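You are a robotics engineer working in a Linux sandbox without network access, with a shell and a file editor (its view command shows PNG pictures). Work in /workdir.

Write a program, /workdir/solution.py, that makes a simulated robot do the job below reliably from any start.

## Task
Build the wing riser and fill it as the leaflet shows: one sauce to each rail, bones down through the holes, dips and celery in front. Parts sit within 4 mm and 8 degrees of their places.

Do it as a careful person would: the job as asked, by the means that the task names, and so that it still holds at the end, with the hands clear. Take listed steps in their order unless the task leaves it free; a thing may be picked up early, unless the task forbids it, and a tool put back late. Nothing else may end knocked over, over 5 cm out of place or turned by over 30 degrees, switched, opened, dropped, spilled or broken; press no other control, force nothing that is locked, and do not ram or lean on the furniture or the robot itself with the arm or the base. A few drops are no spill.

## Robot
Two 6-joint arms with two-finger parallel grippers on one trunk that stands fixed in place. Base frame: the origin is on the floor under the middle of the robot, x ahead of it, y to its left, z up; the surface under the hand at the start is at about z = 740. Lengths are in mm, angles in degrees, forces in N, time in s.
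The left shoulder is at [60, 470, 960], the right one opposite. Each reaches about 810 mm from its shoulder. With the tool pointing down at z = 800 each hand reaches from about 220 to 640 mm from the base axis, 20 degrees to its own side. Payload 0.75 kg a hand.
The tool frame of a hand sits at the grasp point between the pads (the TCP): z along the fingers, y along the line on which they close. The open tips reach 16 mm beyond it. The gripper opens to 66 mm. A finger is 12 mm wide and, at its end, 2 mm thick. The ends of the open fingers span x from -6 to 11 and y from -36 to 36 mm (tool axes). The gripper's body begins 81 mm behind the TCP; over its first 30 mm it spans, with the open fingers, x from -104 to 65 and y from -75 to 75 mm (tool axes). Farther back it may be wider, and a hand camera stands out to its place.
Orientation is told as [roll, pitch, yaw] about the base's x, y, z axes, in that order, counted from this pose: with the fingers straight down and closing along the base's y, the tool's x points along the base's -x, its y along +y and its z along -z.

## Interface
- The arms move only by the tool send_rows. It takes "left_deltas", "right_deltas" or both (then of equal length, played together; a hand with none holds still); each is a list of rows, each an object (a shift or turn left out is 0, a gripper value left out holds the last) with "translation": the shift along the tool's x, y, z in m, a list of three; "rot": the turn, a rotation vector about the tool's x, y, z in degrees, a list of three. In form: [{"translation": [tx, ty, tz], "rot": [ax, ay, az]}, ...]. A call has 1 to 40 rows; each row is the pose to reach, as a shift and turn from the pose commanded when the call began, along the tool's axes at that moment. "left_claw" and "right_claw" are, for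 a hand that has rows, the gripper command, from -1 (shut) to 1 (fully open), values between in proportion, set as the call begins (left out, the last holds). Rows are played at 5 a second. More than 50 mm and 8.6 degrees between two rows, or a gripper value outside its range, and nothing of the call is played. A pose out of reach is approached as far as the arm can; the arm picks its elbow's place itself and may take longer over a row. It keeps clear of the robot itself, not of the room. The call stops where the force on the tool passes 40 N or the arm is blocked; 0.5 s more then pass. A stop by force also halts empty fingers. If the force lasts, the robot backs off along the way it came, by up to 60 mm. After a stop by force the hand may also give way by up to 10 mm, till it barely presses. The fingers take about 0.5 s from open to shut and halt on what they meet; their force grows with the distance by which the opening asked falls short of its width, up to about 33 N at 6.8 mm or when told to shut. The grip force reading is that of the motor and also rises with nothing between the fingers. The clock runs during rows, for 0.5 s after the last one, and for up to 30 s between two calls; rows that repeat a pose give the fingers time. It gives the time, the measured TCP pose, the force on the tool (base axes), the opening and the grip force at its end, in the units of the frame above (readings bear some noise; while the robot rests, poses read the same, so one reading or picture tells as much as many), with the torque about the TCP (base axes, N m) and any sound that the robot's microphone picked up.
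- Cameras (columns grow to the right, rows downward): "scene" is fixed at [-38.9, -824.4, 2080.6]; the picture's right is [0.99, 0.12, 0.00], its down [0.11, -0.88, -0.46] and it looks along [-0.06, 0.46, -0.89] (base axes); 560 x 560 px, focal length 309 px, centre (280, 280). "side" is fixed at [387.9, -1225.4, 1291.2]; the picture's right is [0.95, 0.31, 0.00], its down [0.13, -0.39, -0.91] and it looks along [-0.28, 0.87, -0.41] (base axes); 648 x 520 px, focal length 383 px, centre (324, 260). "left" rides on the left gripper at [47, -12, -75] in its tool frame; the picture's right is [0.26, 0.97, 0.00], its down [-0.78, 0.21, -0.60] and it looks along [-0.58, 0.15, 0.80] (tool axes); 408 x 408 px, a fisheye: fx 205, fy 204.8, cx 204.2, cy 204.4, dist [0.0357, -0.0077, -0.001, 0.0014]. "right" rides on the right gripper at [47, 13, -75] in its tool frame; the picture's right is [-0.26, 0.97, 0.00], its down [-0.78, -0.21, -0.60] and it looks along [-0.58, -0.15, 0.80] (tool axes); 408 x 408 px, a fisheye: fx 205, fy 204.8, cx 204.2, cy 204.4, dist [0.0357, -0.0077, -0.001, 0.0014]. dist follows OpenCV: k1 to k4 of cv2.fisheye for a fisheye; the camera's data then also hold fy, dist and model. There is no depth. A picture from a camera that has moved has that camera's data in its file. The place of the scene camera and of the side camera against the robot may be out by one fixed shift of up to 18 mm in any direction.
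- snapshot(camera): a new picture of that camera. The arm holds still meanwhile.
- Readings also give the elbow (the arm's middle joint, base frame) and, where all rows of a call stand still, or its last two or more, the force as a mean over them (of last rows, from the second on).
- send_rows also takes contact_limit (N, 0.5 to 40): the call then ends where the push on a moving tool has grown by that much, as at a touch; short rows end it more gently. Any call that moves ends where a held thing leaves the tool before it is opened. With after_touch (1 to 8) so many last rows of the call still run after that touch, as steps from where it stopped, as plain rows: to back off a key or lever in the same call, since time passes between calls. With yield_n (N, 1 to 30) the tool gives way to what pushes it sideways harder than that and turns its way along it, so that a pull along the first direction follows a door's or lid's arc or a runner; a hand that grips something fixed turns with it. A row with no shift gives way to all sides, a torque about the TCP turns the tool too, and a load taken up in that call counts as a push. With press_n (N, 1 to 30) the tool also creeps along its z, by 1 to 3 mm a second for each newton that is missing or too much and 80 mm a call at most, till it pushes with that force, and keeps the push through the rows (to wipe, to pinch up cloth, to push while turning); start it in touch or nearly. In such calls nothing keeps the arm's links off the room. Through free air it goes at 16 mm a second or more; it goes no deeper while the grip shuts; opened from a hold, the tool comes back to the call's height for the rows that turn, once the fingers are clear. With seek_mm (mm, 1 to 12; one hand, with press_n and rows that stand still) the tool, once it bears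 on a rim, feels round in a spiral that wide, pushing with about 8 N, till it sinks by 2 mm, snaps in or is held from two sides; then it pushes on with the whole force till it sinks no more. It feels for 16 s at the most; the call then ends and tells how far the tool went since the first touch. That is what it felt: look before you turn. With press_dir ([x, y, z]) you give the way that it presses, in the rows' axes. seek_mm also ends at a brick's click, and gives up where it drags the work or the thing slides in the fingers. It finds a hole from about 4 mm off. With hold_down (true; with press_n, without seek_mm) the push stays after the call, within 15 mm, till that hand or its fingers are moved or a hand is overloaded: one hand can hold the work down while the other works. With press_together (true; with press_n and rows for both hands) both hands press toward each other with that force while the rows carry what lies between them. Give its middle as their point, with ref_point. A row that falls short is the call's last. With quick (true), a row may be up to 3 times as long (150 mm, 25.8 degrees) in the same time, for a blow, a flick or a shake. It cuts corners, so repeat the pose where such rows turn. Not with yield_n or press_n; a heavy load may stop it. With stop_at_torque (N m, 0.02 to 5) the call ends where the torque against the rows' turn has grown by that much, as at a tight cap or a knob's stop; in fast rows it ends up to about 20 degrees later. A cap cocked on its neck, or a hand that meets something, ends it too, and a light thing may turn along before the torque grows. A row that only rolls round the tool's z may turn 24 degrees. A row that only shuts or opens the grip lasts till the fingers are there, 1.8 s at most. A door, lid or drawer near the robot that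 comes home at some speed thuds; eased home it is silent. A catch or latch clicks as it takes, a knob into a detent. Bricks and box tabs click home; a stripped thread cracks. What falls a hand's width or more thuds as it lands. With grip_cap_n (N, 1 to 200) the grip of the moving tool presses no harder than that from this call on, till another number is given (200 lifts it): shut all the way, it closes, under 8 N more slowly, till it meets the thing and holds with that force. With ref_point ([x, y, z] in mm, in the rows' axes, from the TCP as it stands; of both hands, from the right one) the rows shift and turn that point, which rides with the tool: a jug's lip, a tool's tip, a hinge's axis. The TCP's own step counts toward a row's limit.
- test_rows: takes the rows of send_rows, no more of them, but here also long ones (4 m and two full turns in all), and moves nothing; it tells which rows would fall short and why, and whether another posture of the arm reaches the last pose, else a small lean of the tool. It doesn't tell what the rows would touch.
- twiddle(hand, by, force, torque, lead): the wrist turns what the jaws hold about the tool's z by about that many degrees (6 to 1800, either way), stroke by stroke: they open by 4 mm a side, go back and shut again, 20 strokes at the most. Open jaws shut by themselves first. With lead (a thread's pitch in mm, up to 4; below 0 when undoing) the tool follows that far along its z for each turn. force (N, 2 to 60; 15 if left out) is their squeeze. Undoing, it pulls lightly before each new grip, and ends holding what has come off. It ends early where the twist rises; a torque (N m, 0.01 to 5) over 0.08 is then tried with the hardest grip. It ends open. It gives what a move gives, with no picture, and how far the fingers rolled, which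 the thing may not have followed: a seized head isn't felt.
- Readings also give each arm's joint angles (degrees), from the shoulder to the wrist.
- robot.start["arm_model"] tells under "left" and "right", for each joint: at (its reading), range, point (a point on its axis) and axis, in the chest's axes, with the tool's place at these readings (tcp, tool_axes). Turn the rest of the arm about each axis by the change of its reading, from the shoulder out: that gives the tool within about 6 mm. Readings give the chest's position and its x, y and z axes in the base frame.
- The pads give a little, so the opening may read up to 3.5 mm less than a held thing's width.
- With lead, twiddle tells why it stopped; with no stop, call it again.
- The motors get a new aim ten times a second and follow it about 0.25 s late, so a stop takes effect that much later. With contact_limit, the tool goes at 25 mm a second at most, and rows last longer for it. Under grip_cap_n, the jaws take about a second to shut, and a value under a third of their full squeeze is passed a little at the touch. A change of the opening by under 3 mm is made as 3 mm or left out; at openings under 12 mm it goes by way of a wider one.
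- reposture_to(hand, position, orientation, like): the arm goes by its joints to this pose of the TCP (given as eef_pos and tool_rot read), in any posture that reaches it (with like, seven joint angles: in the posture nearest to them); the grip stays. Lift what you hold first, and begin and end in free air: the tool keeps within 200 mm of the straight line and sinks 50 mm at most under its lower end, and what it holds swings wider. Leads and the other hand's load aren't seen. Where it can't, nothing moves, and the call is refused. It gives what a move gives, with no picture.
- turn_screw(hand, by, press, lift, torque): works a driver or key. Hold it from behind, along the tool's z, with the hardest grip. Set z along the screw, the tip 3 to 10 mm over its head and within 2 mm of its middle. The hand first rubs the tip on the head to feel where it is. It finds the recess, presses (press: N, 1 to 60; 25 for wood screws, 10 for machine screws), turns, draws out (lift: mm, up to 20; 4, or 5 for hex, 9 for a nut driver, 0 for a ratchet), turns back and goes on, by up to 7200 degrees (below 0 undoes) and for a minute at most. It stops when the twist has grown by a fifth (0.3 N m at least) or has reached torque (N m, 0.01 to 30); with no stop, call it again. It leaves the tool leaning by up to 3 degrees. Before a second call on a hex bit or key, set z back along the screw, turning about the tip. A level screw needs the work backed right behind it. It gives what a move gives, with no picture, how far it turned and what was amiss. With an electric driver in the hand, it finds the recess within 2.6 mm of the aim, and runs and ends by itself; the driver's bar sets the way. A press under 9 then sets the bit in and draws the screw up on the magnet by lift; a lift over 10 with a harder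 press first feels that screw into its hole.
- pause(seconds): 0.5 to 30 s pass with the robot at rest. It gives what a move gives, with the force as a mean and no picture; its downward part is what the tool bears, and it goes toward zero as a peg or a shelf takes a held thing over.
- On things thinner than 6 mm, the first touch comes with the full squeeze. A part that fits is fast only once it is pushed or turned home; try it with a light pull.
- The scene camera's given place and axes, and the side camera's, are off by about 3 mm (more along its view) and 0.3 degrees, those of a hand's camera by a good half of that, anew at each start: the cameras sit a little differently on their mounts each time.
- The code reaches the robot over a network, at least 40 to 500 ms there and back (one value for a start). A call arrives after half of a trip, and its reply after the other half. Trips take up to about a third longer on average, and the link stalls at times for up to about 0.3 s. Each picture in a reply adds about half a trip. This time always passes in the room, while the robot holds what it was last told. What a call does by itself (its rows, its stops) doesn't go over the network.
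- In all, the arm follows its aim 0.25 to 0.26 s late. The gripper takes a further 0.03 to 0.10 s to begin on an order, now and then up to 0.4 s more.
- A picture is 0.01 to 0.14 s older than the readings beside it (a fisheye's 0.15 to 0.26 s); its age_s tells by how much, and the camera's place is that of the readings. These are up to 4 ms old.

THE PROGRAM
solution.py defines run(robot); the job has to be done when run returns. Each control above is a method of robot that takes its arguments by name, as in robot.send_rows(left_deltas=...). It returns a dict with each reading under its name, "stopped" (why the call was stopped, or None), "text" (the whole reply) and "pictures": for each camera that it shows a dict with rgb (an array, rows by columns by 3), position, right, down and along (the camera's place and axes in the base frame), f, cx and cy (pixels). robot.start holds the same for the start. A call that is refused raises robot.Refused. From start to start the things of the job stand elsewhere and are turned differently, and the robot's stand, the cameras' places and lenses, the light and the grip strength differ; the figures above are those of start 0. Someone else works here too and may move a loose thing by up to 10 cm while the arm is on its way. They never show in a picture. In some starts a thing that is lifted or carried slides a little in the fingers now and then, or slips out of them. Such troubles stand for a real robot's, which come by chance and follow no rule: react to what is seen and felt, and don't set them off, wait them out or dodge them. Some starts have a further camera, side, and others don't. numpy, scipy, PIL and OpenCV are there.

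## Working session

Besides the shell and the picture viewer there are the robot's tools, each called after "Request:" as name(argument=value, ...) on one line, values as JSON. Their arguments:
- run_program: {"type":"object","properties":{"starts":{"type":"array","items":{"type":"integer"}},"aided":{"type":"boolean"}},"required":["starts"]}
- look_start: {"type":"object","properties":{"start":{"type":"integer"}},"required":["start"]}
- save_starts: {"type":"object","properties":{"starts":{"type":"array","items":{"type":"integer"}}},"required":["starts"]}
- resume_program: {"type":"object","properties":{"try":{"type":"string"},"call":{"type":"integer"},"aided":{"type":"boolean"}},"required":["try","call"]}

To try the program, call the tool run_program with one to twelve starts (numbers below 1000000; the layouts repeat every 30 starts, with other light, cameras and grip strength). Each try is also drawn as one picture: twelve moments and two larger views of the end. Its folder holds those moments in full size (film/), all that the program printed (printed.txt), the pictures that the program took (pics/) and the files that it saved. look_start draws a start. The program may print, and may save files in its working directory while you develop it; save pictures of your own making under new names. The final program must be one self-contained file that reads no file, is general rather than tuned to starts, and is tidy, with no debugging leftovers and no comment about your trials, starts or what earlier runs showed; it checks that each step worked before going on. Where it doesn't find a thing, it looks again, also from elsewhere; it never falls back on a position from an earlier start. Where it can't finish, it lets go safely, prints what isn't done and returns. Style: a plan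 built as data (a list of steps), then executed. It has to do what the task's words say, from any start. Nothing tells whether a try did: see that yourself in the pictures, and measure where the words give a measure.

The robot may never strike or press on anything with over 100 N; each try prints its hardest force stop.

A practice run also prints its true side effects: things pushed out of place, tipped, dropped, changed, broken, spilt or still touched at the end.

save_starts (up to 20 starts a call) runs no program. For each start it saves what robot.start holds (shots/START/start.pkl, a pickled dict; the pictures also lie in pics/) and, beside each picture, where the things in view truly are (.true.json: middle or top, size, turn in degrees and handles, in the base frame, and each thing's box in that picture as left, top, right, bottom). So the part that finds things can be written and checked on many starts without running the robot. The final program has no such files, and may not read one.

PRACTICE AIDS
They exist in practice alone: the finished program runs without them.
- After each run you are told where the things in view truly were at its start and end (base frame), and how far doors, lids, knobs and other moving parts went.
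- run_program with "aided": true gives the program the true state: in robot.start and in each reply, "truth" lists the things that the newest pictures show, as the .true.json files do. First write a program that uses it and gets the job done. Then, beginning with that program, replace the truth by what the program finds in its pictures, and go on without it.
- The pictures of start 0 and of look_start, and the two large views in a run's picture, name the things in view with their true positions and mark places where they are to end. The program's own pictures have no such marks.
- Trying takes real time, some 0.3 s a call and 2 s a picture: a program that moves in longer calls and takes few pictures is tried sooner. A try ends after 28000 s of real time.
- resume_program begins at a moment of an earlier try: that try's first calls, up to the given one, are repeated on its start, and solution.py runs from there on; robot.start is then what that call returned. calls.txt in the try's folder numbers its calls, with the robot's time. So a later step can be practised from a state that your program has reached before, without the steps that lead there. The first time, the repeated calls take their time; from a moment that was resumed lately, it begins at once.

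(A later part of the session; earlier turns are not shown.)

```bash
cd /workdir; cat src/j_finder.py
```

```text
# ---------------------------------------------------------------- finding the parts

# How each kind lies at the start, and how closely: tilts and turn, then shifts.
LYING = {
    "board": (pose(Z * (TABLE + BOARD_THICKNESS)), (0.03, 0.03, 6, 25, 25, 0.2)),
    "pan": (pose(Z * TRAY), (0.3, 0.3, 2.5, 4, 4, 1)),
    "side": (pose(Z * TRAY), (0.7, 0.7, 3, 5, 5, 1)),
    "rail": (pose(Z * (TRAY + 8)), (0.3, 0.3, 2, 4, 4, 1)),
    "lollipop": (pose(Z * (TRAY + MEAT_RADIUS), Y * 85), (0.1, 2, 6, 4, 4, 1)),
    "cup": (pose(Z * TRAY), (0.2, 0.2, 0.1, 4, 4, 1)),
    "celery": (pose(Z * TRAY), (2, 0.5, 6, 4, 4, 1)),
}
# How a part may lie on any flat top after a fall or a move.
RESTING = {"side": [pose(), pose(Z * 4.5, X * 90), pose(Z * 4.5, X * -90)], "lollipop": [pose(Z * MEAT_RADIUS, Y * 101)]}
ASTRAY = (7, 7, 5, 6, 6, 7)
PARTS = ([("pan", None)] + [("rail", None)] * 3 + [("side", None)] * 2 + [("cup", colour) for colour in ("red", "green", "pale")]
         + [("lollipop", colour) for colour in ("yellow", "brown", "red")] * 3 + [("celery", None)] * 2)
TALLEST = 125.0
BETWEEN_VIEWS = spread_of(0.8, 0.8, 0.8, 2.5, 2.5, 2.5)
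View = namedtuple("View", "hand joints picture camera top")


@functools.lru_cache(None)
def shape_of(kind, colour=None):
    return board_shape() if kind == "board" else KINDS[kind].shape(*[colour] * bool(colour))


class TopView:
    """A picture's cues, thrown onto the plane of the trays."""
    STEP, HALF = 1.5, 330

    def __init__(self, picture, camera, middle):
        self.eye, self.corner = camera[:3, 3], middle[:2] - self.HALF
        line = np.arange(0, 2 * self.HALF, self.STEP)
        grid = np.dstack([*np.meshgrid(line + self.corner[0], line + self.corner[1]), np.full((len(line),) * 2, TRAY)])
        pixels = picture.project(apply(inverse(camera), grid))
        clear = lookup(picture.clear, pixels) > 0.99
        clear[[0, -1]] = clear[:, [0, -1]] = False
        self.cues = np.where(clear, [cv2.GaussianBlur(lookup(cue, pixels), (0, 0), 0.8) for cue in picture.cues], np.nan)

    def read(self, cue, points, shifts):
        """The cues at these points under each of these level shifts; NaN where the picture doesn't show them."""
        scale = (self.eye[2] - TRAY) / np.maximum(self.eye[2] - points[:, 2], 20) / self.STEP
        cells = [np.clip(((points[:, k] - self.eye[k] + shifts[:, k, None]) * scale + (self.eye[k] - self.corner[k]) / self.STEP
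                          + 0.5).astype(np.int32), 0, self.cues.shape[1] - 1) for k in (1, 0)]
        return self.cues[cue, cells[0], cells[1]]

    def contrast(self, shape, where, shifts, slack):
        """How well the shape's outline parts its colours from the rest, under each of these shifts."""
        index, outward = shape.outline(apply(inverse(where), self.eye))
        scores = []
        for cue in np.unique(shape.cue[index]):
            if CUES[cue] != "any" and (CUES[cue] != "light" or shape.rim.all()):
                own = np.flatnonzero(shape.cue[index] == cue)
                own = own[::len(own) // 36 + 1]
                inner, outer = (self.read(cue, apply(where, shape.points[index[own]] + way * outward[own]), shifts)
                                for way in (-slack, slack))
                step = np.clip(inner - outer, -0.5, 1)
                scores.append(np.nansum(step, 1) / np.maximum(np.isfinite(step).sum(1), 0.75 * len(own)))
        return np.min(scores, 0) if scores else np.zeros(len(shifts))

    def proposals(self, thing, lying, slack=3.0, reach=160):
        """Poses at which a thing may lie like this, the likeliest first."""
        shape, found = thing.shape, []
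        turns = KINDS[thing.kind].turns if thing.kind in ("pan", "rail", "celery", "cup") else 1
        yaws = np.arange(0, 360 / turns, 1.8 * slack / shape.radius / RAD)
        main, heart = np.bincount(shape.cue[shape.cue != CUES.index("any")]).argmax(), apply(lying, shape.heart)
        line = np.arange(-40, 40, 1.3 * slack)
        near = np.dstack(np.meshgrid(line, line)).reshape(-1, 2)
        for tile in itertools.product(np.arange(-reach, reach + 1, 80), repeat=2):
            spot = np.r_[self.corner + self.HALF + tile, 0]
            shifts = near[(self.read(main, spot + heart + AROUND, near) > 0.5).sum(1) >= 2]
            for yaw in yaws if len(shifts) else ():
                where = pose(spot, Z * yaw) @ lying
                scores = self.contrast(shape, where, shifts, slack)
                found += [(scores[k], shifted(where, np.r_[shifts[k], 0])) for k in np.argsort(-scores)[:12] if scores[k] > 0.3]
        kept = []
        for _, where in sorted(found, key=lambda entry: -entry[0]):
            if all(np.linalg.norm(where[:3, 3] - other[:3, 3]) > 7 * slack or where[:3, 0] @ other[:3, 0] < -0.85 and turns == 1
                   for other in kept):
                kept.append(where)
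                yield where


class Finder(Worker):
    """Finds the board and the parts, and finds again what has gone from its place."""

    def __init__(self, robot):
        super().__init__(robot)
        self.board = self.world.create("board", shape_of("board"))
        self.missing = [self.world.create(kind, shape_of(kind, colour), colour) for kind, colour in PARTS]

    def survey(self, hand, spot, swing, distance=280.0):
        """Take a picture of a spot from above, leaning away from the shoulder and swung round by so much."""
        way = unit(0.55 * heading(bearing(spot - shoulder(hand)) + swing) - Z)
        self.floor = TABLE + TALLEST
        try:
            return self.go_and_see(hand, spot, distance, lambda ways: 6 * ways @ way) and self.picture(hand)
        finally:
            self.floor = TABLE

    def suppose(self, thing, where, sigmas):
        """Start the thing off at a pose found in a picture."""
        self.world.put(thing, None, where, level_spread(where, sigmas))

    def spot_board(self, hand, picture, spot):
        """Look for the board's outline, then for the turn at which its grooves and pockets fit."""
        world, fits, (lying, sigmas) = self.world, [], LYING["board"]
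        for where in itertools.islice(TopView(picture, world.camera(hand), spot).proposals(self.board, lying, slack=10), 1):
            for quarter in range(4):
                self.suppose(self.board, where @ pose(turn=Z * 90 * quarter), sigmas)
                fit = world.compare(hand, picture, self.board)[0]
                fits.append((fit.edges * fit.seen, fit.edges, self.board.local))
        fits.sort(key=lambda fit: -fit[0])
        if fits and fits[0][0] > max(150, 1.25 * fits[1][0]) and fits[0][1] > 0.66:
            self.suppose(self.board, fits[0][2], sigmas)
            world.things.append(self.board)

    def find_board(self, hands, first_spot=(520, 20)):
        """Find the board, and calibrate the arms by looking at it from several sides."""
        world = self.world
        for hand in hands:
            spots, good = itertools.cycle([first_spot, (500, 130), (500, -100), (430, 20), (620, 20)]), 0
            for swing in (0, -70, 70, -30, 30, 0, -90, 90, -50, 50):
                known = self.board in world.things
                spot = world.where(self.board)[:3, 3] - Y * SIDE[hand] * 30 + 5 * Z if known else np.r_[next(spots), TABLE]
                picture = self.survey(hand, spot, swing, 240 if good else 300)
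                if picture and not known:
                    self.spot_board(hand, picture, spot)
                good += bool(picture) and self.board in world.things and world.observe(hand, picture, self.board, edges=0.62)[1]
                if good == 4:
                    break
            self.rest(hand)
            if good < 2:
                raise Trouble(f"the {hand} camera doesn't find the board")
        self.board.views = 3

    def overlaps(self, shape, where):
        """Whether a part here would take up another's room; on the board and in the pan it may lie."""
        cloud = apply(where, shape.cloud)
        return any((other.shape.distance(apply(inverse(self.world.where(other)), cloud))
                    < (-5 if other.kind in ("board", "pan") else 1)).mean() > 0.12 for other in self.world.things)

    def view(self, hand, picture, spot):
        """Check the known things against a picture, and keep it for the search."""
        world = self.world
        for thing in sorted(world.things, key=lambda thing: -thing.views):
            if np.linalg.norm(world.where(thing)[:3, 3] - world.camera(hand)[:3, 3]) < 420:
                fit, good = world.observe(hand, picture, thing, edges=0.55, inside=0.65)
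                good = good or self.catch_up(hand, picture, thing)
                thing.views = min(thing.views + 1, 3) if good else thing.views - (fit.seen > 25)
        return View(hand, world.joints[hand], picture, world.camera(hand), TopView(picture, world.camera(hand), spot))

    def fit(self, view, thing, where, spread):
        back = inverse(view.camera)
        return match(view.picture, thing.shape, back @ where, [(s, back @ at) for s, at in self.world.bodies(view.hand)], spread)

    def support(self, views, thing, where):
        """How many edge samples speak for this pose in all the pictures, less those against; 0 if it doesn't convince."""
        fits = [fit for view in views for fit in [self.fit(view, thing, where, BETWEEN_VIEWS)] if fit.seen > 15]
        seen, edges, inside = np.reshape([(fit.seen, fit.edges, fit.inside) for fit in fits], (-1, 3)).T
        if ((edges > 0.65) & (inside > 0.7)).sum() < 2 or seen @ edges < 0.6 * seen.sum() or seen @ inside < 0.7 * seen.sum():
            return 0
        return seen @ (edges - 0.3 - 2 * (1 - inside))

    def fuse(self, views, thing, where, sigmas):
        """The pose near this one that suits the pictures best, taking them in turn; None if the first doesn't show it."""
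        spread = level_spread(where, sigmas)
        for view in views:
            fit = self.fit(view, thing, where, spread + BETWEEN_VIEWS / 4)
            if fit.seen > 20 and fit.edges > 0.55 and fit.inside > 0.7:
                damping = np.linalg.inv(np.eye(6) + fit.information @ BETWEEN_VIEWS / 4)
                pull = (fit.information + np.linalg.inv(spread + BETWEEN_VIEWS / 4)) @ fit.twist
                spread = np.linalg.inv(np.linalg.inv(spread) + damping @ fit.information)
                where = where @ small_pose(spread @ damping @ pull)
            elif view is views[0]:
                return None
        return where

    def ways_to_lie(self, thing):
        """How a part that has left its tray may lie: on the counter, on the board or on the riser."""
        tops = [TABLE + 2, TABLE + BOARD_THICKNESS]
        if thing.kind in ("rail", "lollipop") and any(other.step and other.kind == "side" for other in self.world.things):
            tops += [tops[1] + top - GROOVE_DEPTH + RAIL_THICKNESS for top in STEP_TOPS]
        return [(shifted(rest, Z * top), ASTRAY) for top in tops for rest in RESTING.get(thing.kind, [pose()])]

    def guesses(self, views, wanted, astray):
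        """Lists of poses, each with its sigmas, at which parts of one sort seem to be; the likelier list comes first."""
        thing = wanted[0]
        turns = [views[k:] + views[:k] for k in range(len(views))]
        yield [(self.fuse(order, thing, where, ASTRAY), ASTRAY) for each in wanted for where in each.hunches for order in turns]
        for lying, sigmas in [LYING[thing.kind]] + self.ways_to_lie(thing) * astray:
            yield [(self.fuse(order if sigmas is ASTRAY else order[:1], thing, where, sigmas), sigmas) for order in turns
                   for where in itertools.islice((where for where in itertools.islice(order[0].top.proposals(thing, lying), 12)
                                                  if not self.overlaps(thing.shape, where)), 4)]

    def search(self, views, astray):
        """Give up the loose things that the pictures contradict, and look in them for the missing ones."""
        world, new = self.world, []
        for thing in [thing for thing in world.things if thing.views <= 0 and not thing.step and thing is not self.board]:
            self.forget(thing)
        for sort in dict.fromkeys((thing.kind, thing.colour) for thing in self.missing):
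            wanted = [thing for thing in self.missing if (thing.kind, thing.colour) == sort]
            for guesses in self.guesses(views, wanted, astray):
                guesses = [guess for guess in guesses if guess[0] is not None]
                while wanted and guesses:
                    scores = [self.support(views, wanted[0], where) for where, _ in guesses]
                    if max(scores) <= 0:
                        break
                    new.append(wanted.pop())
                    self.suppose(new[-1], *guesses[np.argmax(scores)])
                    self.missing.remove(new[-1])
                    world.things.append(new[-1])
                    guesses = [guess for guess in guesses if not self.overlaps(new[-1].shape, guess[0])]
                if not wanted:
                    break
        for view in views:
            now = world.joints[view.hand]
            world.moved(view.hand, view.joints)
            for thing in new:
                thing.views += world.observe(view.hand, view.picture, thing, edges=0.6, inside=0.7)[1]
            world.moved(view.hand, now)

    def forget(self, thing, *hunches):
        """Count a part as missing, with poses at which it is worth looking for it first."""
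        thing.hunches = [self.world.where(thing), *hunches]
        thing.parent, thing.step, thing.views = None, None, 0
        self.world.things.remove(thing)
        self.missing.append(thing)

    def look_over(self, hand, spots, swings, astray):
        pictures = ((self.survey(hand, spot, swing), spot) for spot, swing in zip(spots, swings))
        self.search([self.view(hand, picture, spot) for picture, spot in pictures if picture], astray)
        self.rest(hand)

    def find_parts(self, hands, astray=False):
        """Look over the counter on both sides of the board till every part has been seen twice."""
        world, middle = self.world, self.world.where(self.board)[1, 3]
        trays = [(430, 250), (600, 250), (600, 400), (430, 400), (500, 320)]
        rounds = [((0, 30, -30, 0, 60), trays), ((-50, -40, 40, 60, -70), trays),
                  ((0, 40, -40, 0, 70), [(400, 90), (620, 110), (660, 0), (400, 0), (500, 40)]),
                  ((0, 0, 30, -30, 0), [(680, 200), (680, 380), (600, 540), (430, 540), (520, 480)]), ((70, 60, 0, -50, 0), trays)]
        for k, (swings, spots) in enumerate(rounds):
            for hand in hands:
                self.look_over(hand, [np.array([x, middle - SIDE[hand] * y, TRAY + 10]) for x, y in spots], swings, astray or k > 0)
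                if not self.missing and all(thing.views > 1 for thing in world.things if not thing.step):
                    return

    def find_trays(self):
        """Place the trays by the parts that lie on them."""
        self.fixtures = []
        for kind, axis in (("rail", 0), ("lollipop", 2)):
            poses = np.array([self.world.where(thing) for thing in self.world.things if thing.kind == kind])
            if len(poses):
                yaw = np.median([bearing(way * np.sign(way[0])) for way in poses[:, :3, axis]])
                middle = pose([*np.median(poses[:, :2, 3], axis=0), TABLE], Z * yaw)
                self.fixtures += [(shape, middle @ at) for shape, at in FIXTURES[kind]]

    def free_hands(self, spot):
        """The empty hands, brought to rest; the one nearer to the spot comes first."""
        hands = sorted((hand for hand in SIDE if not self.world.held(hand)), key=lambda hand: np.linalg.norm(shoulder(hand) - spot))
        for hand in hands:
            self.rest(hand)
        return hands

    def find_board_again(self):
        spot = self.world.where(self.board)[:3, 3]
        hands = self.free_hands(spot)
        self.world.things.remove(self.board)
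        try:
            self.find_board(hands[:1], spot[:2])
        finally:
            if self.board not in self.world.things:
                self.world.things.append(self.board)

    def find_again(self, thing):
        """Search about the place from which a part has gone, then the whole counter."""
        world, spot = self.world, np.r_[thing.hunches[0][:2, 3], TRAY + 10]
        hands = self.free_hands(spot)
        for other in world.things:
            if np.linalg.norm(world.where(other)[:3, 3] - spot) < 200:
                other.views = 1
        for hand, swings in zip(hands * 2, [(0, -50, 50, 25), (-25, 80, -80, 0)]):
            self.look_over(hand, [spot + 40 * heading(90 * k + swings[0]) for k in range(4)], swings, astray=True)
            if not self.missing:
                return
        self.find_parts(hands, astray=True)
```

```bash
cd /workdir; cat src/k_job.py; cat dev/dbg.py dev/load.py dev/dv.py dev/ed.py
```

```text
# ---------------------------------------------------------------- the job

Step = namedtuple("Step", "kind colour place")
Way = namedtuple("Way", "cost thing hand grip turn taking meeting_pose")
FOOD = ("lollipop", "cup", "celery")


class Missing(Trouble):
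    """A part that a step needs has not been found."""


def build_plan(board):
    """The leaflet's steps, with each part's place on the board; of like places, the one hardest to reach comes first."""
    def hardest_first(places):
        return sorted(places, key=lambda place: -min(np.linalg.norm(apply(board, place) - shoulder(hand)) for hand in SIDE))

    rails = [np.array([RISER_X + (k - 1) * STEP_RUN, 0, top - GROOVE_DEPTH]) for k, top in enumerate(STEP_TOPS)]
    plan = [("pan", None, (RISER_X, 0, 0))]
    plan += [("side", None, (RISER_X, y, -GROOVE_DEPTH)) for y in (-GROOVE_Y, GROOVE_Y)]
    plan += [("rail", None, place) for place in rails]
    for colour, rail in zip(("yellow", "brown", "red"), rails[::-1]):
        holes = [rail + (0, k * HOLE_PITCH, RAIL_THICKNESS + MEAT_SEAT) for k in (0, 1, -1)]
        plan += [("lollipop", colour, place) for place in hardest_first(holes)]
    plan += [("cup", colour, (FRONT_X, k * POCKET_PITCH, -POCKET_DEPTH)) for k, colour in ((1, "pale"), (0, "red"), (-1, "green"))]
    plan += [("celery", None, (FRONT_X, y, -POCKET_DEPTH)) for y in (CELERY_Y, -CELERY_Y)]
    return [Step(kind, colour, pose(place)) for kind, colour, place in plan]


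class Job(Finder):
    """Chooses a part, a hand and a grip for each step, and carries it out."""

    def __init__(self, robot):
        super().__init__(robot)
        self.todo = build_plan(pose())

    def placed(self, kind):
        return [thing for thing in self.world.things if thing.kind == kind and thing.step]

    def carriers(self, step):
        if step.kind == "rail":
            return self.placed("side")
        if step.kind == "lollipop":
            return [rail for rail in self.placed("rail") if abs(rail.step.place[0, 3] - step.place[0, 3]) < 1]
        return [self.board]

    def seat(self, step):
        """Where a step's part belongs, going by where the parts that carry it have been seen."""
        place = step.place
        if step.kind == "rail":
            right, left = [apply(side.local @ inverse(side.step.place), place[:3, 3] + Y * side.step.place[1, 3])
                           for side in sorted(self.carriers(step), key=lambda side: side.step.place[1, 3])]
            place = frame(Z, left - right, (left + right) / 2)
        if step.kind == "lollipop":
            rail = self.carriers(step)[0]
            holes = apply(rail.local, [(0, k * HOLE_PITCH, RAIL_THICKNESS + MEAT_SEAT) for k in (-1, 0, 1)])
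            place = pose(min(holes, key=lambda hole: np.linalg.norm(hole - place[:3, 3])))
        return self.world.where(self.board) @ place

    def in_place(self, thing, step):
        sideways, height, tilt = miss(thing, self.world.where(thing), self.seat(step))
        return thing.parent not in SIDE and sideways < (5 if thing.kind == "celery" else 4) and abs(height) < 3.5 and tilt < 9

    # ------------------------------------------------------------ choosing

    def candidates(self, step):
        """The parts worth planning for: one begun with, the nearest rail, the piece of meat that suits the place's distance."""
        world = self.world
        free = [t for t in world.things if (t.kind, t.colour) == step[:2] and not t.step]
        if not free:
            raise Missing(f"no {step.kind} is found")
        begun = [thing for thing in free if thing.origin is not None or self.in_place(thing, step)]
        if begun:
            return [max(begun, key=lambda thing: (thing.parent in SIDE, self.in_place(thing, step)))]
        if step.kind == "rail":
            return [min(free, key=lambda thing: world.where(thing)[0, 3])]
        if step.kind == "lollipop":
            def far(where):
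                return np.linalg.norm(where[:3, 3] - shoulder("right"))
            rank = sum(far(self.seat(other)) < far(self.seat(step)) - 1 for other in self.todo if other[:2] == step[:2])
            return [sorted(free, key=lambda thing: far(world.where(thing)))[min(rank, len(free) - 1)]]
        return free

    def best_way(self, thing, seat, where=None, both_hands=True):
        """How a part gets to a seat from where it is, or from another pose: with one hand, or with both in turn."""
        world, kind, scene = self.world, KINDS[thing.kind], self.things_scene([thing])
        held = thing.parent if thing.parent in SIDE and where is None else None
        sources = [Hold(thing)] if held else [
            Site(world, hand, thing, world.where(thing) if where is None else where, lift_of(thing), scene) for hand in SIDE]
        targets = {hand: Site(world, hand, thing, shifted(seat, Z * kind.drop), kind.entry - kind.drop, scene, kind.tilts, hand == held)
                   for hand in SIDE}
        ways = []
        for source in sources:
            cost, g = choose_grip(source, targets[source.hand])
            ways.append(Way(cost, thing, source.hand, source.grip(g), targets[source.hand].turn(g), None, None))
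        for source in sources if both_hands and thing.kind != "cup" and min(way.cost for way in ways) > 2 else ():
            cost, g, taking, meeting_pose = choose_handover(world, thing, source, targets[OTHER[source.hand]], scene)
            ways.append(Way(cost + 2, thing, source.hand, source.grip(g), None, taking, meeting_pose))
        return min(ways, key=lambda way: way.cost)

    def out_of_reach(self, thing, seat):
        """Whether the board has to be drawn nearer for this rail's seat."""
        kind, scene = KINDS[thing.kind], self.things_scene([thing])
        return thing.kind == "rail" and self.board.origin is None and thing.parent is None and all(
            np.isinf(choose_grip(Site(self.world, hand, thing, seat, kind.entry, scene, kind.tilts))[0]) for hand in SIDE)

    def stations(self, thing):
        """Free places to set a part down on its way: where it or its like came from, or at the board's front."""
        def on_board(place):
            return Place(lambda: self.world.where(self.board) @ place, [self.board])

        if thing.parent in SIDE:
            yield Place(thing.origin.copy, [])
        for step in self.todo if thing.kind == "cup" else ():
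            if step.kind == "cup" and step.colour != thing.colour:
                yield on_board(step.place)
            if step.kind == "celery":
                yield from (on_board(shifted(step.place, (x, 0, POCKET_DEPTH))) for x in (0, -15, 15))
        for other in self.placed("cup" if thing.kind == "celery" else thing.kind):
            for yaw in (0, 45, 90, 135) if thing.kind == "celery" else (0,):
                if other.origin is not None:
                    yield Place((other.origin @ pose(turn=Z * yaw)).copy, [])

    def station(self, thing, seat):
        """The best place from which a part that can't go straight to its seat can be taken anew."""
        best, least = None, np.inf
        for place in self.stations(thing):
            cost = self.best_way(thing, place.seat(), both_hands=False).cost
            if cost < least:
                cost += self.best_way(thing, seat, place.seat()).cost
            if cost < least:
                best, least = place, cost
            if least < 4:
                break
        if best is None:
            raise Trouble(f"no hand can bring the {thing} to its place")
        return best

    # ------------------------------------------------------------ doing

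    def bring(self, thing, place):
        """Carry a part to a place, planning anew from how it sits in the fingers."""
        for _ in range(4):
            way = self.best_way(thing, place.seat())
            if np.isinf(way.cost):
                break
            if thing.parent not in SIDE:
                self.pick_up(way.hand, thing, way.grip)
            elif way.taking:
                self.hand_over(way.hand, thing, way.taking, way.meeting_pose)
            else:
                return self.put_down(way.hand, thing, place, way.turn)
        raise Trouble(f"the {thing} can't be brought to its place as it is")

    def carry_out(self, step):
        place, things = Place(functools.partial(self.seat, step), self.carriers(step)), self.candidates(step)
        thing = things[0]
        if not self.in_place(thing, step):
            cost, thing = min((self.best_way(thing, place.seat()) for thing in things), key=lambda way: way.cost)[:2]
            if np.isinf(cost) and self.out_of_reach(thing, place.seat()):
                self.draw_nearer(self.board, 36)
                cost = self.best_way(thing, place.seat()).cost
            if np.isinf(cost):
                self.bring(thing, self.station(thing, place.seat()))
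            self.bring(thing, place)
            if not self.in_place(thing, step):
                raise Trouble(f"the {thing} doesn't sit in its place")
        self.world.attach(thing, self.board)
        thing.step = step

    def recover(self, trouble):
        """Bring the hands clear, see what they still hold, and find what has gone."""
        world, lost = self.world, trouble.thing if isinstance(trouble, Lost) else None
        for hand in sorted(SIDE, key=lambda hand: bool(world.held(hand))):
            thing = world.held(hand)
            if thing and not world.grasps(hand):
                self.forget(thing, self.seat(self.todo[0]))
                self.withdraw(hand, shifted(world.tool(hand), Z * 40))
            self.come_clear(hand)
        if lost and (lost is self.board or lost.step):
            self.find_board_again()
        elif lost in world.things and lost.parent not in SIDE:
            self.forget(lost)
        if isinstance(trouble, Missing):
            self.find_parts(self.free_hands(world.where(self.board)[:3, 3]), astray=True)
        elif self.missing and self.missing[-1].hunches:
            self.find_again(self.missing[-1])
        for hand in SIDE:
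            if world.held(hand):
                self.rest(OTHER[hand])
                watching = self.go_and_see(OTHER[hand], world.tool(hand)[:3, 3], 190, lambda ways: 3 * (ways @ world.tool(hand)[:3, 1]) ** 2)
                self.check_hold(hand, watcher=OTHER[hand] if watching else None)
                self.rest(OTHER[hand])

    def insist(self, action, *arguments):
        """Try an action, and after each trouble recover and try again."""
        trouble = None
        for _ in range(8):
            try:
                if trouble:
                    self.recover(trouble)
                return action(*arguments)
            except Trouble as error:
                if isinstance(error, Missing) and isinstance(trouble, Missing):
                    raise
                trouble = error
        raise trouble

    def inspect(self):
        """Look at the finished riser from both sides; what doesn't sit in its place goes back into the plan."""
        world, spot = self.world, apply(self.world.where(self.board), [0, 0, 40])
        parts = [thing for thing in world.things if thing.step]
        for thing in parts:
            thing.views = 1
            world.loosen(thing, spread_of(*LET_GO))
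        for hand in SIDE:
            for swing in (-50, 30):
                picture = self.survey(hand, spot, swing, 240)
                if picture:
                    self.view(hand, picture, spot)
            self.rest(hand)
        for thing in parts:
            if thing.kind in FOOD and not self.in_place(thing, thing.step):
                self.todo.append(thing.step)
                thing.step = None

    def take_stock(self):
        """Find the board, the parts and their trays, and lay the plan out for them."""
        world = self.world
        for hand in SIDE:
            self.rest(hand)
        self.find_board(SIDE)
        self.find_parts(SIDE)
        self.find_trays()
        self.back = max(apply(world.where(thing), thing.shape.cloud)[:, 0].max() for thing in world.things) + 45
        self.todo = build_plan(world.where(self.board))

    def work(self):
        self.insist(self.take_stock)
        for _ in range(2):
            while self.todo:
                self.insist(self.carry_out, self.todo[0])
                self.todo.pop(0)
            self.insist(self.inspect)
            if not self.todo:
                return

    def set_free(self, hand):
        """Put back what the hand holds, or else lower it till it is nearly down, and take the hand away."""
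        world, thing = self.world, self.world.held(hand)
        if thing:
            try:
                self.bring(thing, Place(thing.origin.copy, []))
            except Trouble:
                if thing.parent == hand:
                    room = self.scene(hand).clearance(apply(world.where(thing), thing.shape.cloud), 300)
                    self.glide(hand, shifted(world.tool(hand), -Z * room), pace=8, free=False)
                    self.let_go(hand, thing.grip)
                    world.attach(thing, None)
        self.come_clear(hand)
        self.rest(hand)


def run(robot):
    job = Job(robot)
    try:
        job.work()
    except Trouble as trouble:
        print(f"Stopped: {trouble}.")
    for hand in SIDE:
        try:
            job.set_free(hand)
        except Trouble as trouble:
            print(f"The {hand} hand stays where it is: {trouble}.")
    left = [" ".join(filter(None, (step.colour, step.kind))) for step in job.todo]
    print("Not done: " + ", ".join(left) + "." if left else "The wing riser is built and filled.")
import pickle,time,sys
np.set_printoptions(precision=1,suppress=True,linewidth=170)
class Proxy:
    def __init__(s,r): s.r=r; s.calls=0; s.truth={}; s.Refused=r.Refused; s.start=r.start; s.pics=0
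    def __getattr__(s,n):
        f=getattr(s.r,n)
        def g(**k):
            s.calls+=1; out=f(**k)
            if 'truth' in out: s.truth=out['truth']
            if n=='snapshot': s.pics+=1
            if out.get('stopped'): log('  STOP',s.calls,out['stopped'])
            odd=[l for l in out.get('text','').split('\n') if l and 'joints allow' not in l and not l.startswith(('time','left_','right_','chest','every row','picture','camera')) and n!='snapshot']
            if odd and not out.get('stopped'): log('  TEXT',s.calls,n,' | '.join(odd)[:200])
            return out
        return g
DUMP=[]
_observe=World.observe
def observe(self,hand,picture,thing,*a,**k):
    before=inverse(self.camera(hand))@self.where(thing)
    m,ok=_observe(self,hand,picture,thing,*a,**k)
    d=DUMP[picture.idx]; d['res'].append((0,str(thing),ok,m.seen,m.edges,m.inside,m.misfit,m.twist,before))
    record(self,hand,d)
    return m,ok
_picture=Rig.picture
def picture(self,hand):
    p=_picture(self,hand); W=self.world
    DUMP.append(dict(hand=hand,jpg=cv2.imencode('.png',p.rgb)[1],width=W.widths[hand],mount=W.mount(hand),res=[],call=ROBOT.calls,grey=self.greys[hand],lens=(p.focal,p.centre,p.dist),joints=dict(W.joints)))
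    p.idx=len(DUMP)-1; record(W,hand,DUMP[-1]); return p
Rig.picture=picture
def record(self,hand,d):
    d['things']=[(t.kind,t.colour,inverse(self.camera(hand))@self.where(t)) for t in self.things]; d['camera']=self.camera(hand)
    d['other']=(self.widths[OTHER[hand]],inverse(self.camera(hand))@self.tool(OTHER[hand]))
World.observe=observe
GREYS={}
def dump():
    for d in DUMP: d['id']=None
    pickle.dump(DUMP,open('dump.pkl','wb')); pickle.dump(STATES,open('states.pkl','wb'))
COL={'lemon':'yellow','barbecue':'brown','buffalo':'red'}
def tlist(t): return t['things'] if isinstance(t,dict) else t
def vs_truth(W,thing):
    T=[t for t in tlist(ROBOT.truth) if {'lollipop':'lolli'}.get(thing.kind,thing.kind) in t['name']]
    if not T: return ''
    P=W.where(thing); c=apply(P,{'side':(0,0,58.5),'rail':(0,0,5),'pan':(0,0,8),'lollipop':(0,0,-22.8),'board':(0,0,-8)}.get(thing.kind,(0,0,0)))
    t=min(T,key=lambda t:np.linalg.norm(t['centre']-c))
    return 'est-true %s tilt %.1f/%s yaw %.1f/%s'%(c-t['centre'],angle(P[:3,2],Z),t['tilt'],bearing(P[:3,0])-90,t['yaw'])
LOGF=None
def log(*a):
    global LOGF
    LOGF=LOGF or open('log.txt','w',buffering=1); print(*a,file=LOGF)
STATES=[]
def snap(job,tag):
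    W=job.world; ix=lambda n:(W.things.index(n) if n in W.things else None) if isinstance(n,Thing) else n
    STATES.append(dict(tag=tag,call=ROBOT.calls,mounts=W.mounts,joints=dict(W.joints),errors={h:e.copy() for h,e in W.errors.items()},cov=W.covariance.astype(np.float64).copy(),widths=dict(W.widths),back=job.back,states=[t.states for t in W.things],extra=[(t.views,t.grip and tuple(t.grip),t.origin) for t in W.things],greys=job.greys,missing=[(t.kind,t.colour,t.states,t.hunches,t.origin) for t in job.missing],fixtures=[at for _,at in job.fixtures],misses=[t.misses for t in W.things],
      things=[(t.kind,t.colour,ix(t.parent),t.local.copy(),tuple(t.step) if t.step else None) for t in W.things],todo=[tuple(s) for s in getattr(job,'todo',[])],command=dict(job.command),way=dict(job.way),bias={h:b.copy() for h,b in job.bias.items()}))
def at(job): return 'c%d p%d t%.0f'%(ROBOT.calls,len(DUMP),job.reply['time'])
def wrap_method(cls,name,before=None,after=None):
    f=getattr(cls,name)
    def g(self,*a,**k):
        if before: before(self,*a,**k)
        r=f(self,*a,**k)
        if after: after(self,r,*a,**k)
        return r
    setattr(cls,name,g)
LAST={}
def lean(W,thing,grip): return angle((W.where(thing)@grip.pose)[:3,2],-Z)
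wrap_method(Job,'best_way',after=lambda s,r,*a,**k:LAST.update(cost=r.cost))
wrap_method(Job,'carry_out',lambda s,step:(snap(s,'step'),log('#%d %s cpu%.0f STEP %d %s %s'%(len(STATES)-1,at(s),time.process_time(),20-len(s.todo),step.kind,step.colour))))
wrap_method(Job,'pick_up',lambda s,h,t,g:log('  %s pick %s cost %.1f lean %.0f at %s'%(at(s),h[0],LAST['cost'],lean(s.world,t,g),g.pose[:3,3])))
wrap_method(Job,'hand_over',lambda s,h,t,g,m:(snap(s,'over'),log('  #%d %s over cost %.1f at %s'%(len(STATES)-1,at(s),LAST['cost'],g.pose[:3,3]))))
wrap_method(Job,'take',after=lambda s,r,h,t,g:log('    %s took w%.1f f%.1f local %s'%(at(s),s.world.widths[h],s.reply[h+'_finger_force'],twist_of(t.local@g.pose))))
def put(s,h,t,p,turn):
    snap(s,'put'); LAST.update(seat=lambda:p.seat()@turn,hand=h,thing=t); log('  #%d %s put %s cost %.1f tilt %.0f'%(len(STATES)-1,at(s),h[0],LAST['cost'],angle(turn[:3,2],Z)))
def state(s,tag):
    W=s.world; t=LAST['thing']; h=LAST['hand']; seat=LAST['seat'](); d=twist_of(inverse(seat)@W.where(t))
    log('    %s %s off %s rot %s w%.1f F%s'%(at(s),tag,W.where(t)[:3,3]-seat[:3,3],d[:3],W.widths[h],np.round(s.reply[h+'_ft_force'])))
wrap_method(Job,'put_down',put,lambda s,*a:(state(s,'free'),LAST.pop('thing')))
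wrap_method(Job,'run_in',after=lambda s,*a:LAST.update(tag='over'))
wrap_method(Job,'run_on',after=lambda s,*a:LAST.update(tag='DOWN'))
wrap_method(Job,'check_hold',after=lambda s,r,h,*b,watcher=None:(r.count(s.world.held(h))<1+bool(watcher) and log('    %s hold seen %d of %d'%(at(s),r.count(s.world.held(h)),1+bool(watcher))),LAST.get('tag') and 'thing' in LAST and state(s,LAST.pop('tag')+' w'*bool(watcher))))
wrap_method(Job,'draw_nearer',lambda s,t,d:log('  %s draw %s from %s'%(at(s),t,s.world.where(t)[:3,3])),lambda s,r,t,d:log('  %s drawn to %s yaw %.1f'%(at(s),s.world.where(t)[:3,3],bearing(s.world.where(t)[:3,0]))))
wrap_method(Job,'recover',lambda s,t:(snap(s,'trouble'),log('  #%d %s TROUBLE %s'%(len(STATES)-1,at(s),t)),TROUBLES.append('%d:%s'%(20-len(s.todo),str(t)[:70]))))
wrap_method(Job,'search',lambda s,v,a:(snap(s,'search'),LAST.update(cpu=time.process_time(),n=len(s.world.things))),after=lambda s,r,v,a:log('  #%d %s searched %.0fs %s missing %s'%(len(STATES)-1,at(s),time.process_time()-LAST['cpu'],[(str(t),twist_of(t.local).round().tolist()) for t in s.world.things[LAST['n']:]] if a and len(s.world.things)-LAST['n']<3 else '',[str(t) for t in s.missing] if len(s.missing)<6 else len(s.missing))))
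wrap_method(Job,'inspect',after=lambda s,r:log('  %s inspected'%at(s),'; '.join('%s v%d %.1f %.1f %.0f'%(t.kind[:3],t.views,*miss(t,s.world.where(t),s.seat(t.step))) for t in s.world.things if t.step)))
wrap_method(Job,'let_go',lambda s,h,g:log('    %s let go at w%.1f'%(at(s),s.world.widths[h])))
wrap_method(Job,'catch_up',after=lambda s,r,h,p,t:r and log('    %s caught up %s'%(at(s),t)))
wrap_method(Job,'__init__',after=lambda s,*a:LAST.update(job=s))
TROUBLES=[]
_run=run
def run(robot):
    global ROBOT
    import traceback
    ROBOT=Proxy(robot)
    try: _run(ROBOT)
    except Exception as e: log(traceback.format_exc()); print('CRASH',repr(e))
    job=LAST['job']; print(at(job),'cpu%.0f'%time.process_time(),TROUBLES[:8]); snap(job,'end'); dump()
import glob,os,pickle,sys
_src=''.join(open(f).read() for f in sorted(glob.glob('/workdir/src/[a-z]_*.py')))
open('/tmp/_all.py','w').write(_src)
exec(compile(_src,'/tmp/_all.py','exec'))
np.set_printoptions(precision=2,suppress=True,linewidth=170)
def save(im,f='/tmp/v.png'): cv2.imwrite(f,np.ascontiguousarray(im[...,::-1]))
def tile(ims,c):
    ims=list(ims)+[ims[0]*0]*(-len(ims)%c); return np.vstack([np.hstack(ims[i:i+c]) for i in range(0,len(ims),c)])
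def read_tool(r,h): return pose(r[h+'_eef_pos'],Rotation.from_euler('xyz',r[h+'_tool_rot'],degrees=True).as_matrix()@FINGERS_DOWN)
def read_q(r,h): return solve(h,read_tool(r,h))
def cam_pose(p):
    U,_,V=np.linalg.svd(np.c_[p['right'],p['down'],p['along']]); return pose(p['position'],U@V)
def things(r):
    t=r['truth']; return t['things'] if isinstance(t,dict) else t
def overlay(pic,bodies,s=2,color=(0,255,0),im=None):
    if im is None:
        im=cv2.resize(pic.rgb,None,fx=s,fy=s,interpolation=cv2.INTER_CUBIC)
        c,_=cv2.findContours(cv2.resize(pic.clear,None,fx=s,fy=s).astype(np.uint8),cv2.RETR_LIST,cv2.CHAIN_APPROX_NONE); cv2.drawContours(im,c,-1,(0,120,255),1)
    for i,(sh,M) in enumerate(bodies):
        o=Outline(pic,sh,M,bodies[:i]+bodies[i+1:],np.eye(6)*.01)
        if o.count>=6:
            for u in o.pixels: cv2.circle(im,tuple(np.round(((u+.5)*s-.5)*16).astype(int).tolist()),10 if s>1.5 else 4,color,-1,cv2.LINE_AA,4)
    return im
def new_world(st):
    return World({h:inverse(read_tool(st,h))@cam_pose(st['pictures'][h]) for h in SIDE},{h:read_q(st,h) for h in SIDE})
def greys(st): return {h:grey_point(st['pictures'][h]['rgb']) for h in SIDE}

def make_shape(k,c): return board_shape() if k=='board' else KINDS[k].shape(*([c] if c else []))
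def restore(run,i=-1):
    S=pickle.load(open(sorted(glob.glob(f'/workdir/runs/{run}/states.pkl'))[-1],'rb'))[i]
    W=World(S['mounts'],S['joints']); W.errors=S['errors']; W.widths=S['widths']
    for k,c,p,l,st in S['things']: t=W.add(k,make_shape(k,c),c); t.local=l; t.step=Step(*st) if st else None
    for t,(k,c,p,l,st) in zip(W.things,S['things']): t.parent=W.things[p] if isinstance(p,int) else p
    for t,e in zip(W.things,S.get('extra',[])): t.views,t.grip,t.origin=e; t.grip=Grip(*t.grip) if isinstance(t.grip,tuple) else Grip(None,t.grip,(t.grip or 0)+12,0)
    W.covariance=S['cov']
    for t,st in zip(W.things,S.get('states',[])): t.states=st
    job=Job.__new__(Job); job.world=W; job.back=S['back']; job.floor=TABLE; job.fixtures=list(zip([s for k in FIXTURES for s,_ in FIXTURES[k]],S.get('fixtures',[]))); job.board=[t for t in W.things if t.kind=='board'][0]; job.missing=[]; job.front=S.get('front',300); job.todo=[Step(*s) for s in S['todo']]
    for k,c,st,h,o in S.get('missing',[]): t=Thing(k,make_shape(k,c),st,c); t.hunches=h; t.origin=o; job.missing.append(t)
    for t,m in zip(W.things,S.get('misses',[])): t.misses=m
    return job

def _add(W,k,sh,c=None): t=W.create(k,sh,c); W.things.append(t); return t
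World.add=_add
# dv.py RUN idx... : overlays from dump.pkl ; no idx: list
from load import *
import functools
@functools.lru_cache(None)
def shp(k,c): return board_shape() if k=='board' else KINDS[k].shape(*([c] if c else []))
def pic_of(d):
    f,c,dist=d['lens']; return Picture(dict(rgb=cv2.imdecode(d['jpg'],1),f=f[0],fy=f[1],cx=c[0],cy=c[1],dist=dist),d['grey'],d['mount'],d['width'])
def getrun(r): return pickle.load(open(sorted(glob.glob(f'/workdir/runs/{r}/dump.pkl'))[-1],'rb'))
def line(i,d): return '%d c%d %s '%(i,d['call'],d['hand'][0])+' '.join('%s%s(%d %.2f %.2f %.0f)'%('' if r[2] else '!',r[1].replace(' lollipop','L').replace(' ',''),*r[3:7]) for r in d['res'])
if __name__=='__main__':
    D=getrun(sys.argv[1]); a=sys.argv[2:]
    if a and ':' in a[0]:
        lo,hi=a[0].split(':')
        for i in range(len(D))[int(lo or 0):int(hi or 9999)]: print(line(i,D[i]))
    else:
        ims=[]; s=1.25 if len(a)>2 else 2
        for i in map(int,a):
            d=D[i]; print(line(i,d)); p=pic_of(d); im=overlay(p,[(shp(k,c),M) for k,c,M in d['things']],s)[::-1,::-1].copy(); cv2.putText(im,str(i),(3,14),0,.5,(255,255,0),1); ims.append(im)
        save(tile(ims,min(3,len(ims))))
def sub(p,a,b):
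    p='/workdir/'+(p if '/' in p else 'src/'+p); s=open(p).read(); assert s.count(a)>=1,(p,a); open(p,'w').write(s.replace(a,b))
def cut(p,a,z,b):
    "replace from a up to (not including) z; z None = end"
    p='/workdir/'+(p if '/' in p else 'src/'+p); s=open(p).read(); i=s.index(a); j=len(s) if z is None else s.index(z,i+1); open(p,'w').write(s[:i]+b+s[j:])
```

```bash
cd /workdir; ls runs/020_start3 runs/020_start3/film; for s in 3 0; do echo == $s; cat runs/020_start$s/log.txt | cut -c1-170; done
```

```text
runs/020_start3:
calls.txt
dump.pkl
film
film.png
log.txt
pics
printed.txt
solution.py
states.pkl

runs/020_start3/film:
00_0s.png
01_21s.png
02_45s.png
03_70s.png
04_92s.png
05_121s.png
06_146s.png
07_185s.png
08_222s.png
09_267s.png
10_335s.png
11_388s.png
== 3
  #0 c49 p13 t55 searched 9s  missing 14
  #1 c66 p18 t79 searched 6s  missing []
#2 c68 p18 t88 cpu19 STEP 15 cup pale
  c68 p18 t88 pick r cost 0.1 lean 21 at [-0.9  1.1 27.7]
    c79 p21 t100 took w45.2 f8.8 local [ 0.  -0.1 -0.   0.9 -0.  -0.8]
  #3 c81 p22 t101 put r cost 0.4 tilt 0
    c88 p24 t114 hold seen 1 of 2
    c91 p26 t118 over w off [ 1.3 -1.  11. ] rot [-0.  -0.2 -0.2] w45.2 F[0. 1. 1.]
    c94 p28 t121 over w off [-1.5 -1.   9.4] rot [ 0.   0.1 -0.1] w45.2 F[-0.  0.  0.]
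    c97 p30 t124 over w off [ 1.   1.3 11.7] rot [-0.1  0.1  0.2] w45.2 F[1. 0. 1.]
    c100 p32 t128 over w off [-0.5 -1.1  7. ] rot [ 0.1  0.4 -0. ] w45.2 F[-1. -3.  0.]
    c103 p34 t130 DOWN w off [0.  0.4 2.6] rot [-0.4 -0.2  0.1] w45.2 F[-2. -5.  5.]
    c109 p36 t138 free off [0.3 0.4 2.6] rot [-1.2 -0.5  0.2] w60.2 F[ 4.  5. -2.]
#4 c109 p36 t138 cpu22 STEP 16 cup red
  c109 p36 t138 pick r cost 0.0 lean 7 at [ 0.2  0.5 28. ]
    c120 p39 t152 took w45.9 f9.0 local [0.  0.2 0.  0.3 0.  0.1]
  #5 c122 p40 t154 put r cost 0.0 tilt 0
  TEXT 126 test_rows left hand would fall short: row 27 (row 27: the arm would meet the robot's body; short by 43.0 mm and 5.0 degrees; no clear posture reaches the last 
  TEXT 127 test_rows left hand would fall short: row 25, 26 (row 25: the arm would meet the robot's body; short by 3.0 mm and 0.0 degrees; no clear posture reaches the la
  TEXT 128 test_rows left hand would fall short: row 29, 30 (row 29: the arm would meet the robot's body; short by 7.0 mm and 1.0 degrees; no clear posture reaches the la
  TEXT 129 test_rows left hand would fall short: row 33, 34 (row 33: the arm would meet the robot's body; short by 7.0 mm and 1.0 degrees; no clear posture reaches the la
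  TEXT 130 test_rows left hand would fall short: row 30, 31, 32 (row 30: the arm would meet the robot's body; short by 4.0 mm and 0.0 degrees; no clear posture reaches th
  TEXT 131 test_rows left hand would fall short: row 16, 17, 18, 19, 20, 21, 22, 23, 24, 25, 26, 27, 28, 29, 32, 33 (row 16: the arm would meet the robot's body; short by
  TEXT 132 test_rows left hand would fall short: row 33, 34 (row 33: the arm would meet the robot's body; short by 11.0 mm and 1.0 degrees; no clear posture reaches the l
  TEXT 133 test_rows left hand would fall short: row 37, 38 (row 37: the arm would meet the robot's body; short by 10.0 mm and 1.0 degrees; no clear posture reaches the l
  TEXT 134 test_rows left hand would fall short: row 22 (row 22: the arm would meet the robot's body; short by 44.0 mm and 6.0 degrees; no clear posture reaches the last 
  TEXT 135 test_rows left hand would fall short: row 37, 38 (row 37: the arm would meet the robot's body; short by 10.0 mm and 1.0 degrees; no clear posture reaches the l
  TEXT 136 test_rows left hand would fall short: row 30, 31, 32, 33, 34 (row 30: the arm would meet the robot's body; short by 6.0 mm and 1.0 degrees; no clear posture re
  TEXT 137 test_rows left hand would fall short: row 32 (row 32: the arm would meet the robot's body; short by 40.0 mm and 3.0 degrees; no clear posture reaches the last 
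    c144 p44 t175 over w off [ 1.7 -0.2 13.2] rot [-0.1  0.1  0. ] w45.9 F[1. 2. 1.]
    c147 p46 t178 over w off [-1.1  1.2 11.5] rot [-0.2  0.1  0.1] w45.9 F[ 0.  0. -1.]
    c150 p48 t181 over w off [-0.2 -0.3  9.3] rot [-0.  -0.1  0.1] w45.9 F[0. 0. 1.]
    c153 p50 t183 DOWN w off [0.5 0.7 1.1] rot [-0.4 -0.1 -0. ] w45.9 F[-8. -6.  7.]
    c159 p52 t192 free off [-0.5  0.2  0.6] rot [ 1.  -0.7 -0.1] w60.9 F[ 5.  4. -2.]
#6 c159 p52 t192 cpu26 STEP 17 cup green
  c159 p52 t192 pick r cost 0.0 lean 0 at [ 0.  0. 28.]
    c170 p55 t204 took w45.6 f8.1 local [-0.  -0.6 -0.  -2.5  0.  -2.9]
  #7 c172 p56 t205 put r cost 0.2 tilt 0
  TEXT 176 test_rows left hand would fall short: row 29, 30 (row 29: the arm would meet the robot's body; short by 11.0 mm and 1.0 degrees; no clear posture reaches the l
  TEXT 177 test_rows left hand would fall short: row 28, 29 (row 28: the arm would meet the robot's body; short by 9.0 mm and 1.0 degrees; no clear posture reaches the la
  TEXT 178 test_rows left hand would fall short: row 32, 33 (row 32: the arm would meet the robot's body; short by 9.0 mm and 1.0 degrees; no clear posture reaches the la
  TEXT 179 test_rows left hand would fall short: row 35, 36 (row 35: the arm would meet the robot's body; short by 5.0 mm and 0.0 degrees; no clear posture reaches the la
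  TEXT 180 test_rows left hand would fall short: row 30, 31 (row 30: the arm would meet the robot's body; short by 42.0 mm and 4.0 degrees; no clear posture reaches the l
  TEXT 181 test_rows left hand would fall short: row 18, 19, 20, 21, 22, 23, 24, 25, 26, 27, 28, 33, 34 (row 18: the arm would meet the robot's body; short by 13.0 mm and
  TEXT 182 test_rows left hand would fall short: row 32, 33 (row 32: the arm would meet the robot's body; short by 5.0 mm and 0.0 degrees; no clear posture reaches the la
  TEXT 183 test_rows left hand would fall short: row 20 (row 20: the arm would meet the robot's body; short by 45.0 mm and 6.0 degrees; no clear posture reaches the last 
  TEXT 184 test_rows left hand would fall short: row 22 (row 22: the arm would meet the robot's body; short by 45.0 mm and 6.0 degrees; no clear posture reaches the last 
  TEXT 185 test_rows left hand would fall short: row 36, 37 (row 36: the arm would meet the robot's body; short by 4.0 mm and 0.0 degrees; no clear posture reaches the la
  TEXT 186 test_rows left hand would fall short: row 29, 30, 31, 32, 33 (row 29: the arm would meet the robot's body; short by 6.0 mm and 1.0 degrees; no clear posture re
  TEXT 187 test_rows left hand would fall short: row 34 (row 34: the arm would meet the robot's body; short by 37.0 mm and 3.0 degrees; no clear posture reaches the last 
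    c195 p60 t226 over w off [-0.1 -0.7 13.1] rot [ 0.1 -0.4 -0.6] w45.6 F[0. 1. 1.]
    c198 p62 t228 DOWN w off [ 0.2 -0.   2.2] rot [-0.  -0.9  0.1] w45.6 F[-4. -6.  7.]
    c205 p64 t240 free off [0.  0.2 1.6] rot [ 0.2 -0.7  0.2] w60.5 F[ 3.  2. -2.]
#8 c205 p64 t240 cpu31 STEP 18 celery None
  c205 p64 t240 pick r cost 5.2 lean 31 at [-24.4   0.   17.2]
    c215 p67 t255 took w17.3 f5.9 local [ 0.  -0.2  0.  -0.   0.  -0.6]
  #9 c217 p68 t256 over cost 3.4 at [26.9  0.  15. ]
    c233 p72 t281 took w17.0 f6.3 local [ 0.   0.   0.  -0.6 -0.   0.7]
    c233 p72 t281 let go at w17.3
  #10 c239 p74 t289 put l cost 0.0 tilt 0
    c250 p78 t308 over w off [-0.1  2.6 12.5] rot [-0.6  0.   0.2] w17.3 F[-1.  3.  3.]
    c253 p80 t311 over w off [ 0.4  0.9 11.1] rot [-0.5 -0.4  0.3] w17.3 F[-1.  2.  2.]
    c256 p82 t313 DOWN w off [ 1.1 -1.   4.5] rot [-0.6  0.3 -0.1] w17.3 F[-2.  3.  4.]
    c262 p84 t320 free off [ 0.3 -1.   0.5] rot [-3.5 -3.2  0.4] w28.2 F[ 2. -2. -3.]
#11 c262 p84 t320 cpu37 STEP 19 celery None
  c262 p84 t320 pick r cost 1.1 lean 28 at [-5.6  0.  17.6]
    c276 p87 t342 took w17.3 f6.6 local [-0.  -0.2  0.  -2.4 -0.  -0.1]
  #12 c278 p88 t344 put r cost 0.0 tilt 0
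    c288 p92 t357 over w off [-0.4  0.1 14.8] rot [0.2 0.6 0.1] w17.3 F[1. 0. 1.]
    c291 p94 t359 DOWN w off [ 2.1 -0.7  4. ] rot [-0.3 -2.5  0.1] w17.3 F[ 0. -0.  2.]
    c297 p96 t367 free off [ 2.2 -0.5  0.8] rot [-1.3 -2.9  0.3] w28.2 F[ 2.  3. -2.]
  c314 p100 t388 inspected cup v3 0.3 2.4 2; cup v3 1.1 2.7 1; cup v3 1.9 3.4 2; cel v2 1.3 -0.0 6; cel v3 2.0 1.8 3
== 0
  #0 c49 p13 t57 searched 9s  missing 14
  #1 c66 p18 t82 searched 5s  missing []
#2 c68 p18 t89 cpu18 STEP 15 cup pale
  c68 p18 t89 pick r cost 0.1 lean 28 at [ 1.9  0.  27.5]
    c78 p21 t100 took w46.0 f8.6 local [ 0.  -0.3 -0.   1.2 -0.  -2.1]
  #3 c80 p22 t102 put r cost 0.0 tilt 0
  #4 c82 p22 t104 TROUBLE no clear way for the right hand
#5 c83 p23 t104 cpu19 STEP 15 cup pale
  #6 c83 p23 t104 put r cost 0.0 tilt 0
  #7 c85 p23 t106 TROUBLE no clear way for the right hand
#8 c86 p24 t106 cpu20 STEP 15 cup pale
  #9 c86 p24 t106 put r cost 0.0 tilt 0
  #10 c88 p24 t108 TROUBLE no clear way for the right hand
#11 c89 p25 t108 cpu20 STEP 15 cup pale
  #12 c89 p25 t108 put r cost 0.0 tilt 0
  #13 c91 p25 t110 TROUBLE no clear way for the right hand
#14 c92 p26 t110 cpu21 STEP 15 cup pale
  #15 c92 p26 t110 put r cost 0.0 tilt 0
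  #16 c94 p26 t112 TROUBLE no clear way for the right hand
#17 c95 p27 t112 cpu21 STEP 15 cup pale
  #18 c95 p27 t112 put r cost 0.0 tilt 0
  #19 c97 p27 t114 TROUBLE no clear way for the right hand
#20 c98 p28 t114 cpu21 STEP 15 cup pale
  #21 c98 p28 t114 put r cost 0.0 tilt 0
  #22 c100 p28 t116 TROUBLE no clear way for the right hand
#23 c101 p29 t116 cpu22 STEP 15 cup pale
  #24 c101 p29 t116 put r cost 0.0 tilt 0
  #25 c103 p29 t118 put r cost 0.0 tilt 0
    c108 p31 t125 over off [-0.5 -0.6 13.3] rot [ 0.2 -0.4 -0.1] w46.0 F[ 0. -0.  0.]
    c110 p32 t127 DOWN off [-4.3 -2.4 -3.2] rot [-0.2  0.7  0.4] w46.0 F[-5. -2.  3.]
    c114 p34 t132 over off [-1.2  0.2 11.9] rot [-0.1  0.4  0.5] w46.0 F[0. 0. 1.]
    c116 p35 t135 over off [ 0.1 -0.   8.6] rot [ 0.3 -0.  -0.2] w46.0 F[2. 1. 0.]
    c118 p36 t137 DOWN off [ 0.7 -0.1 -1.1] rot [ 0.3 -0.5 -0.3] w46.0 F[1. 0. 2.]
    c121 p37 t140 free off [-0.6 -1.5 -1.4] rot [-0.7 -0.9 -0.6] w61.0 F[-0. -0. -1.]
```

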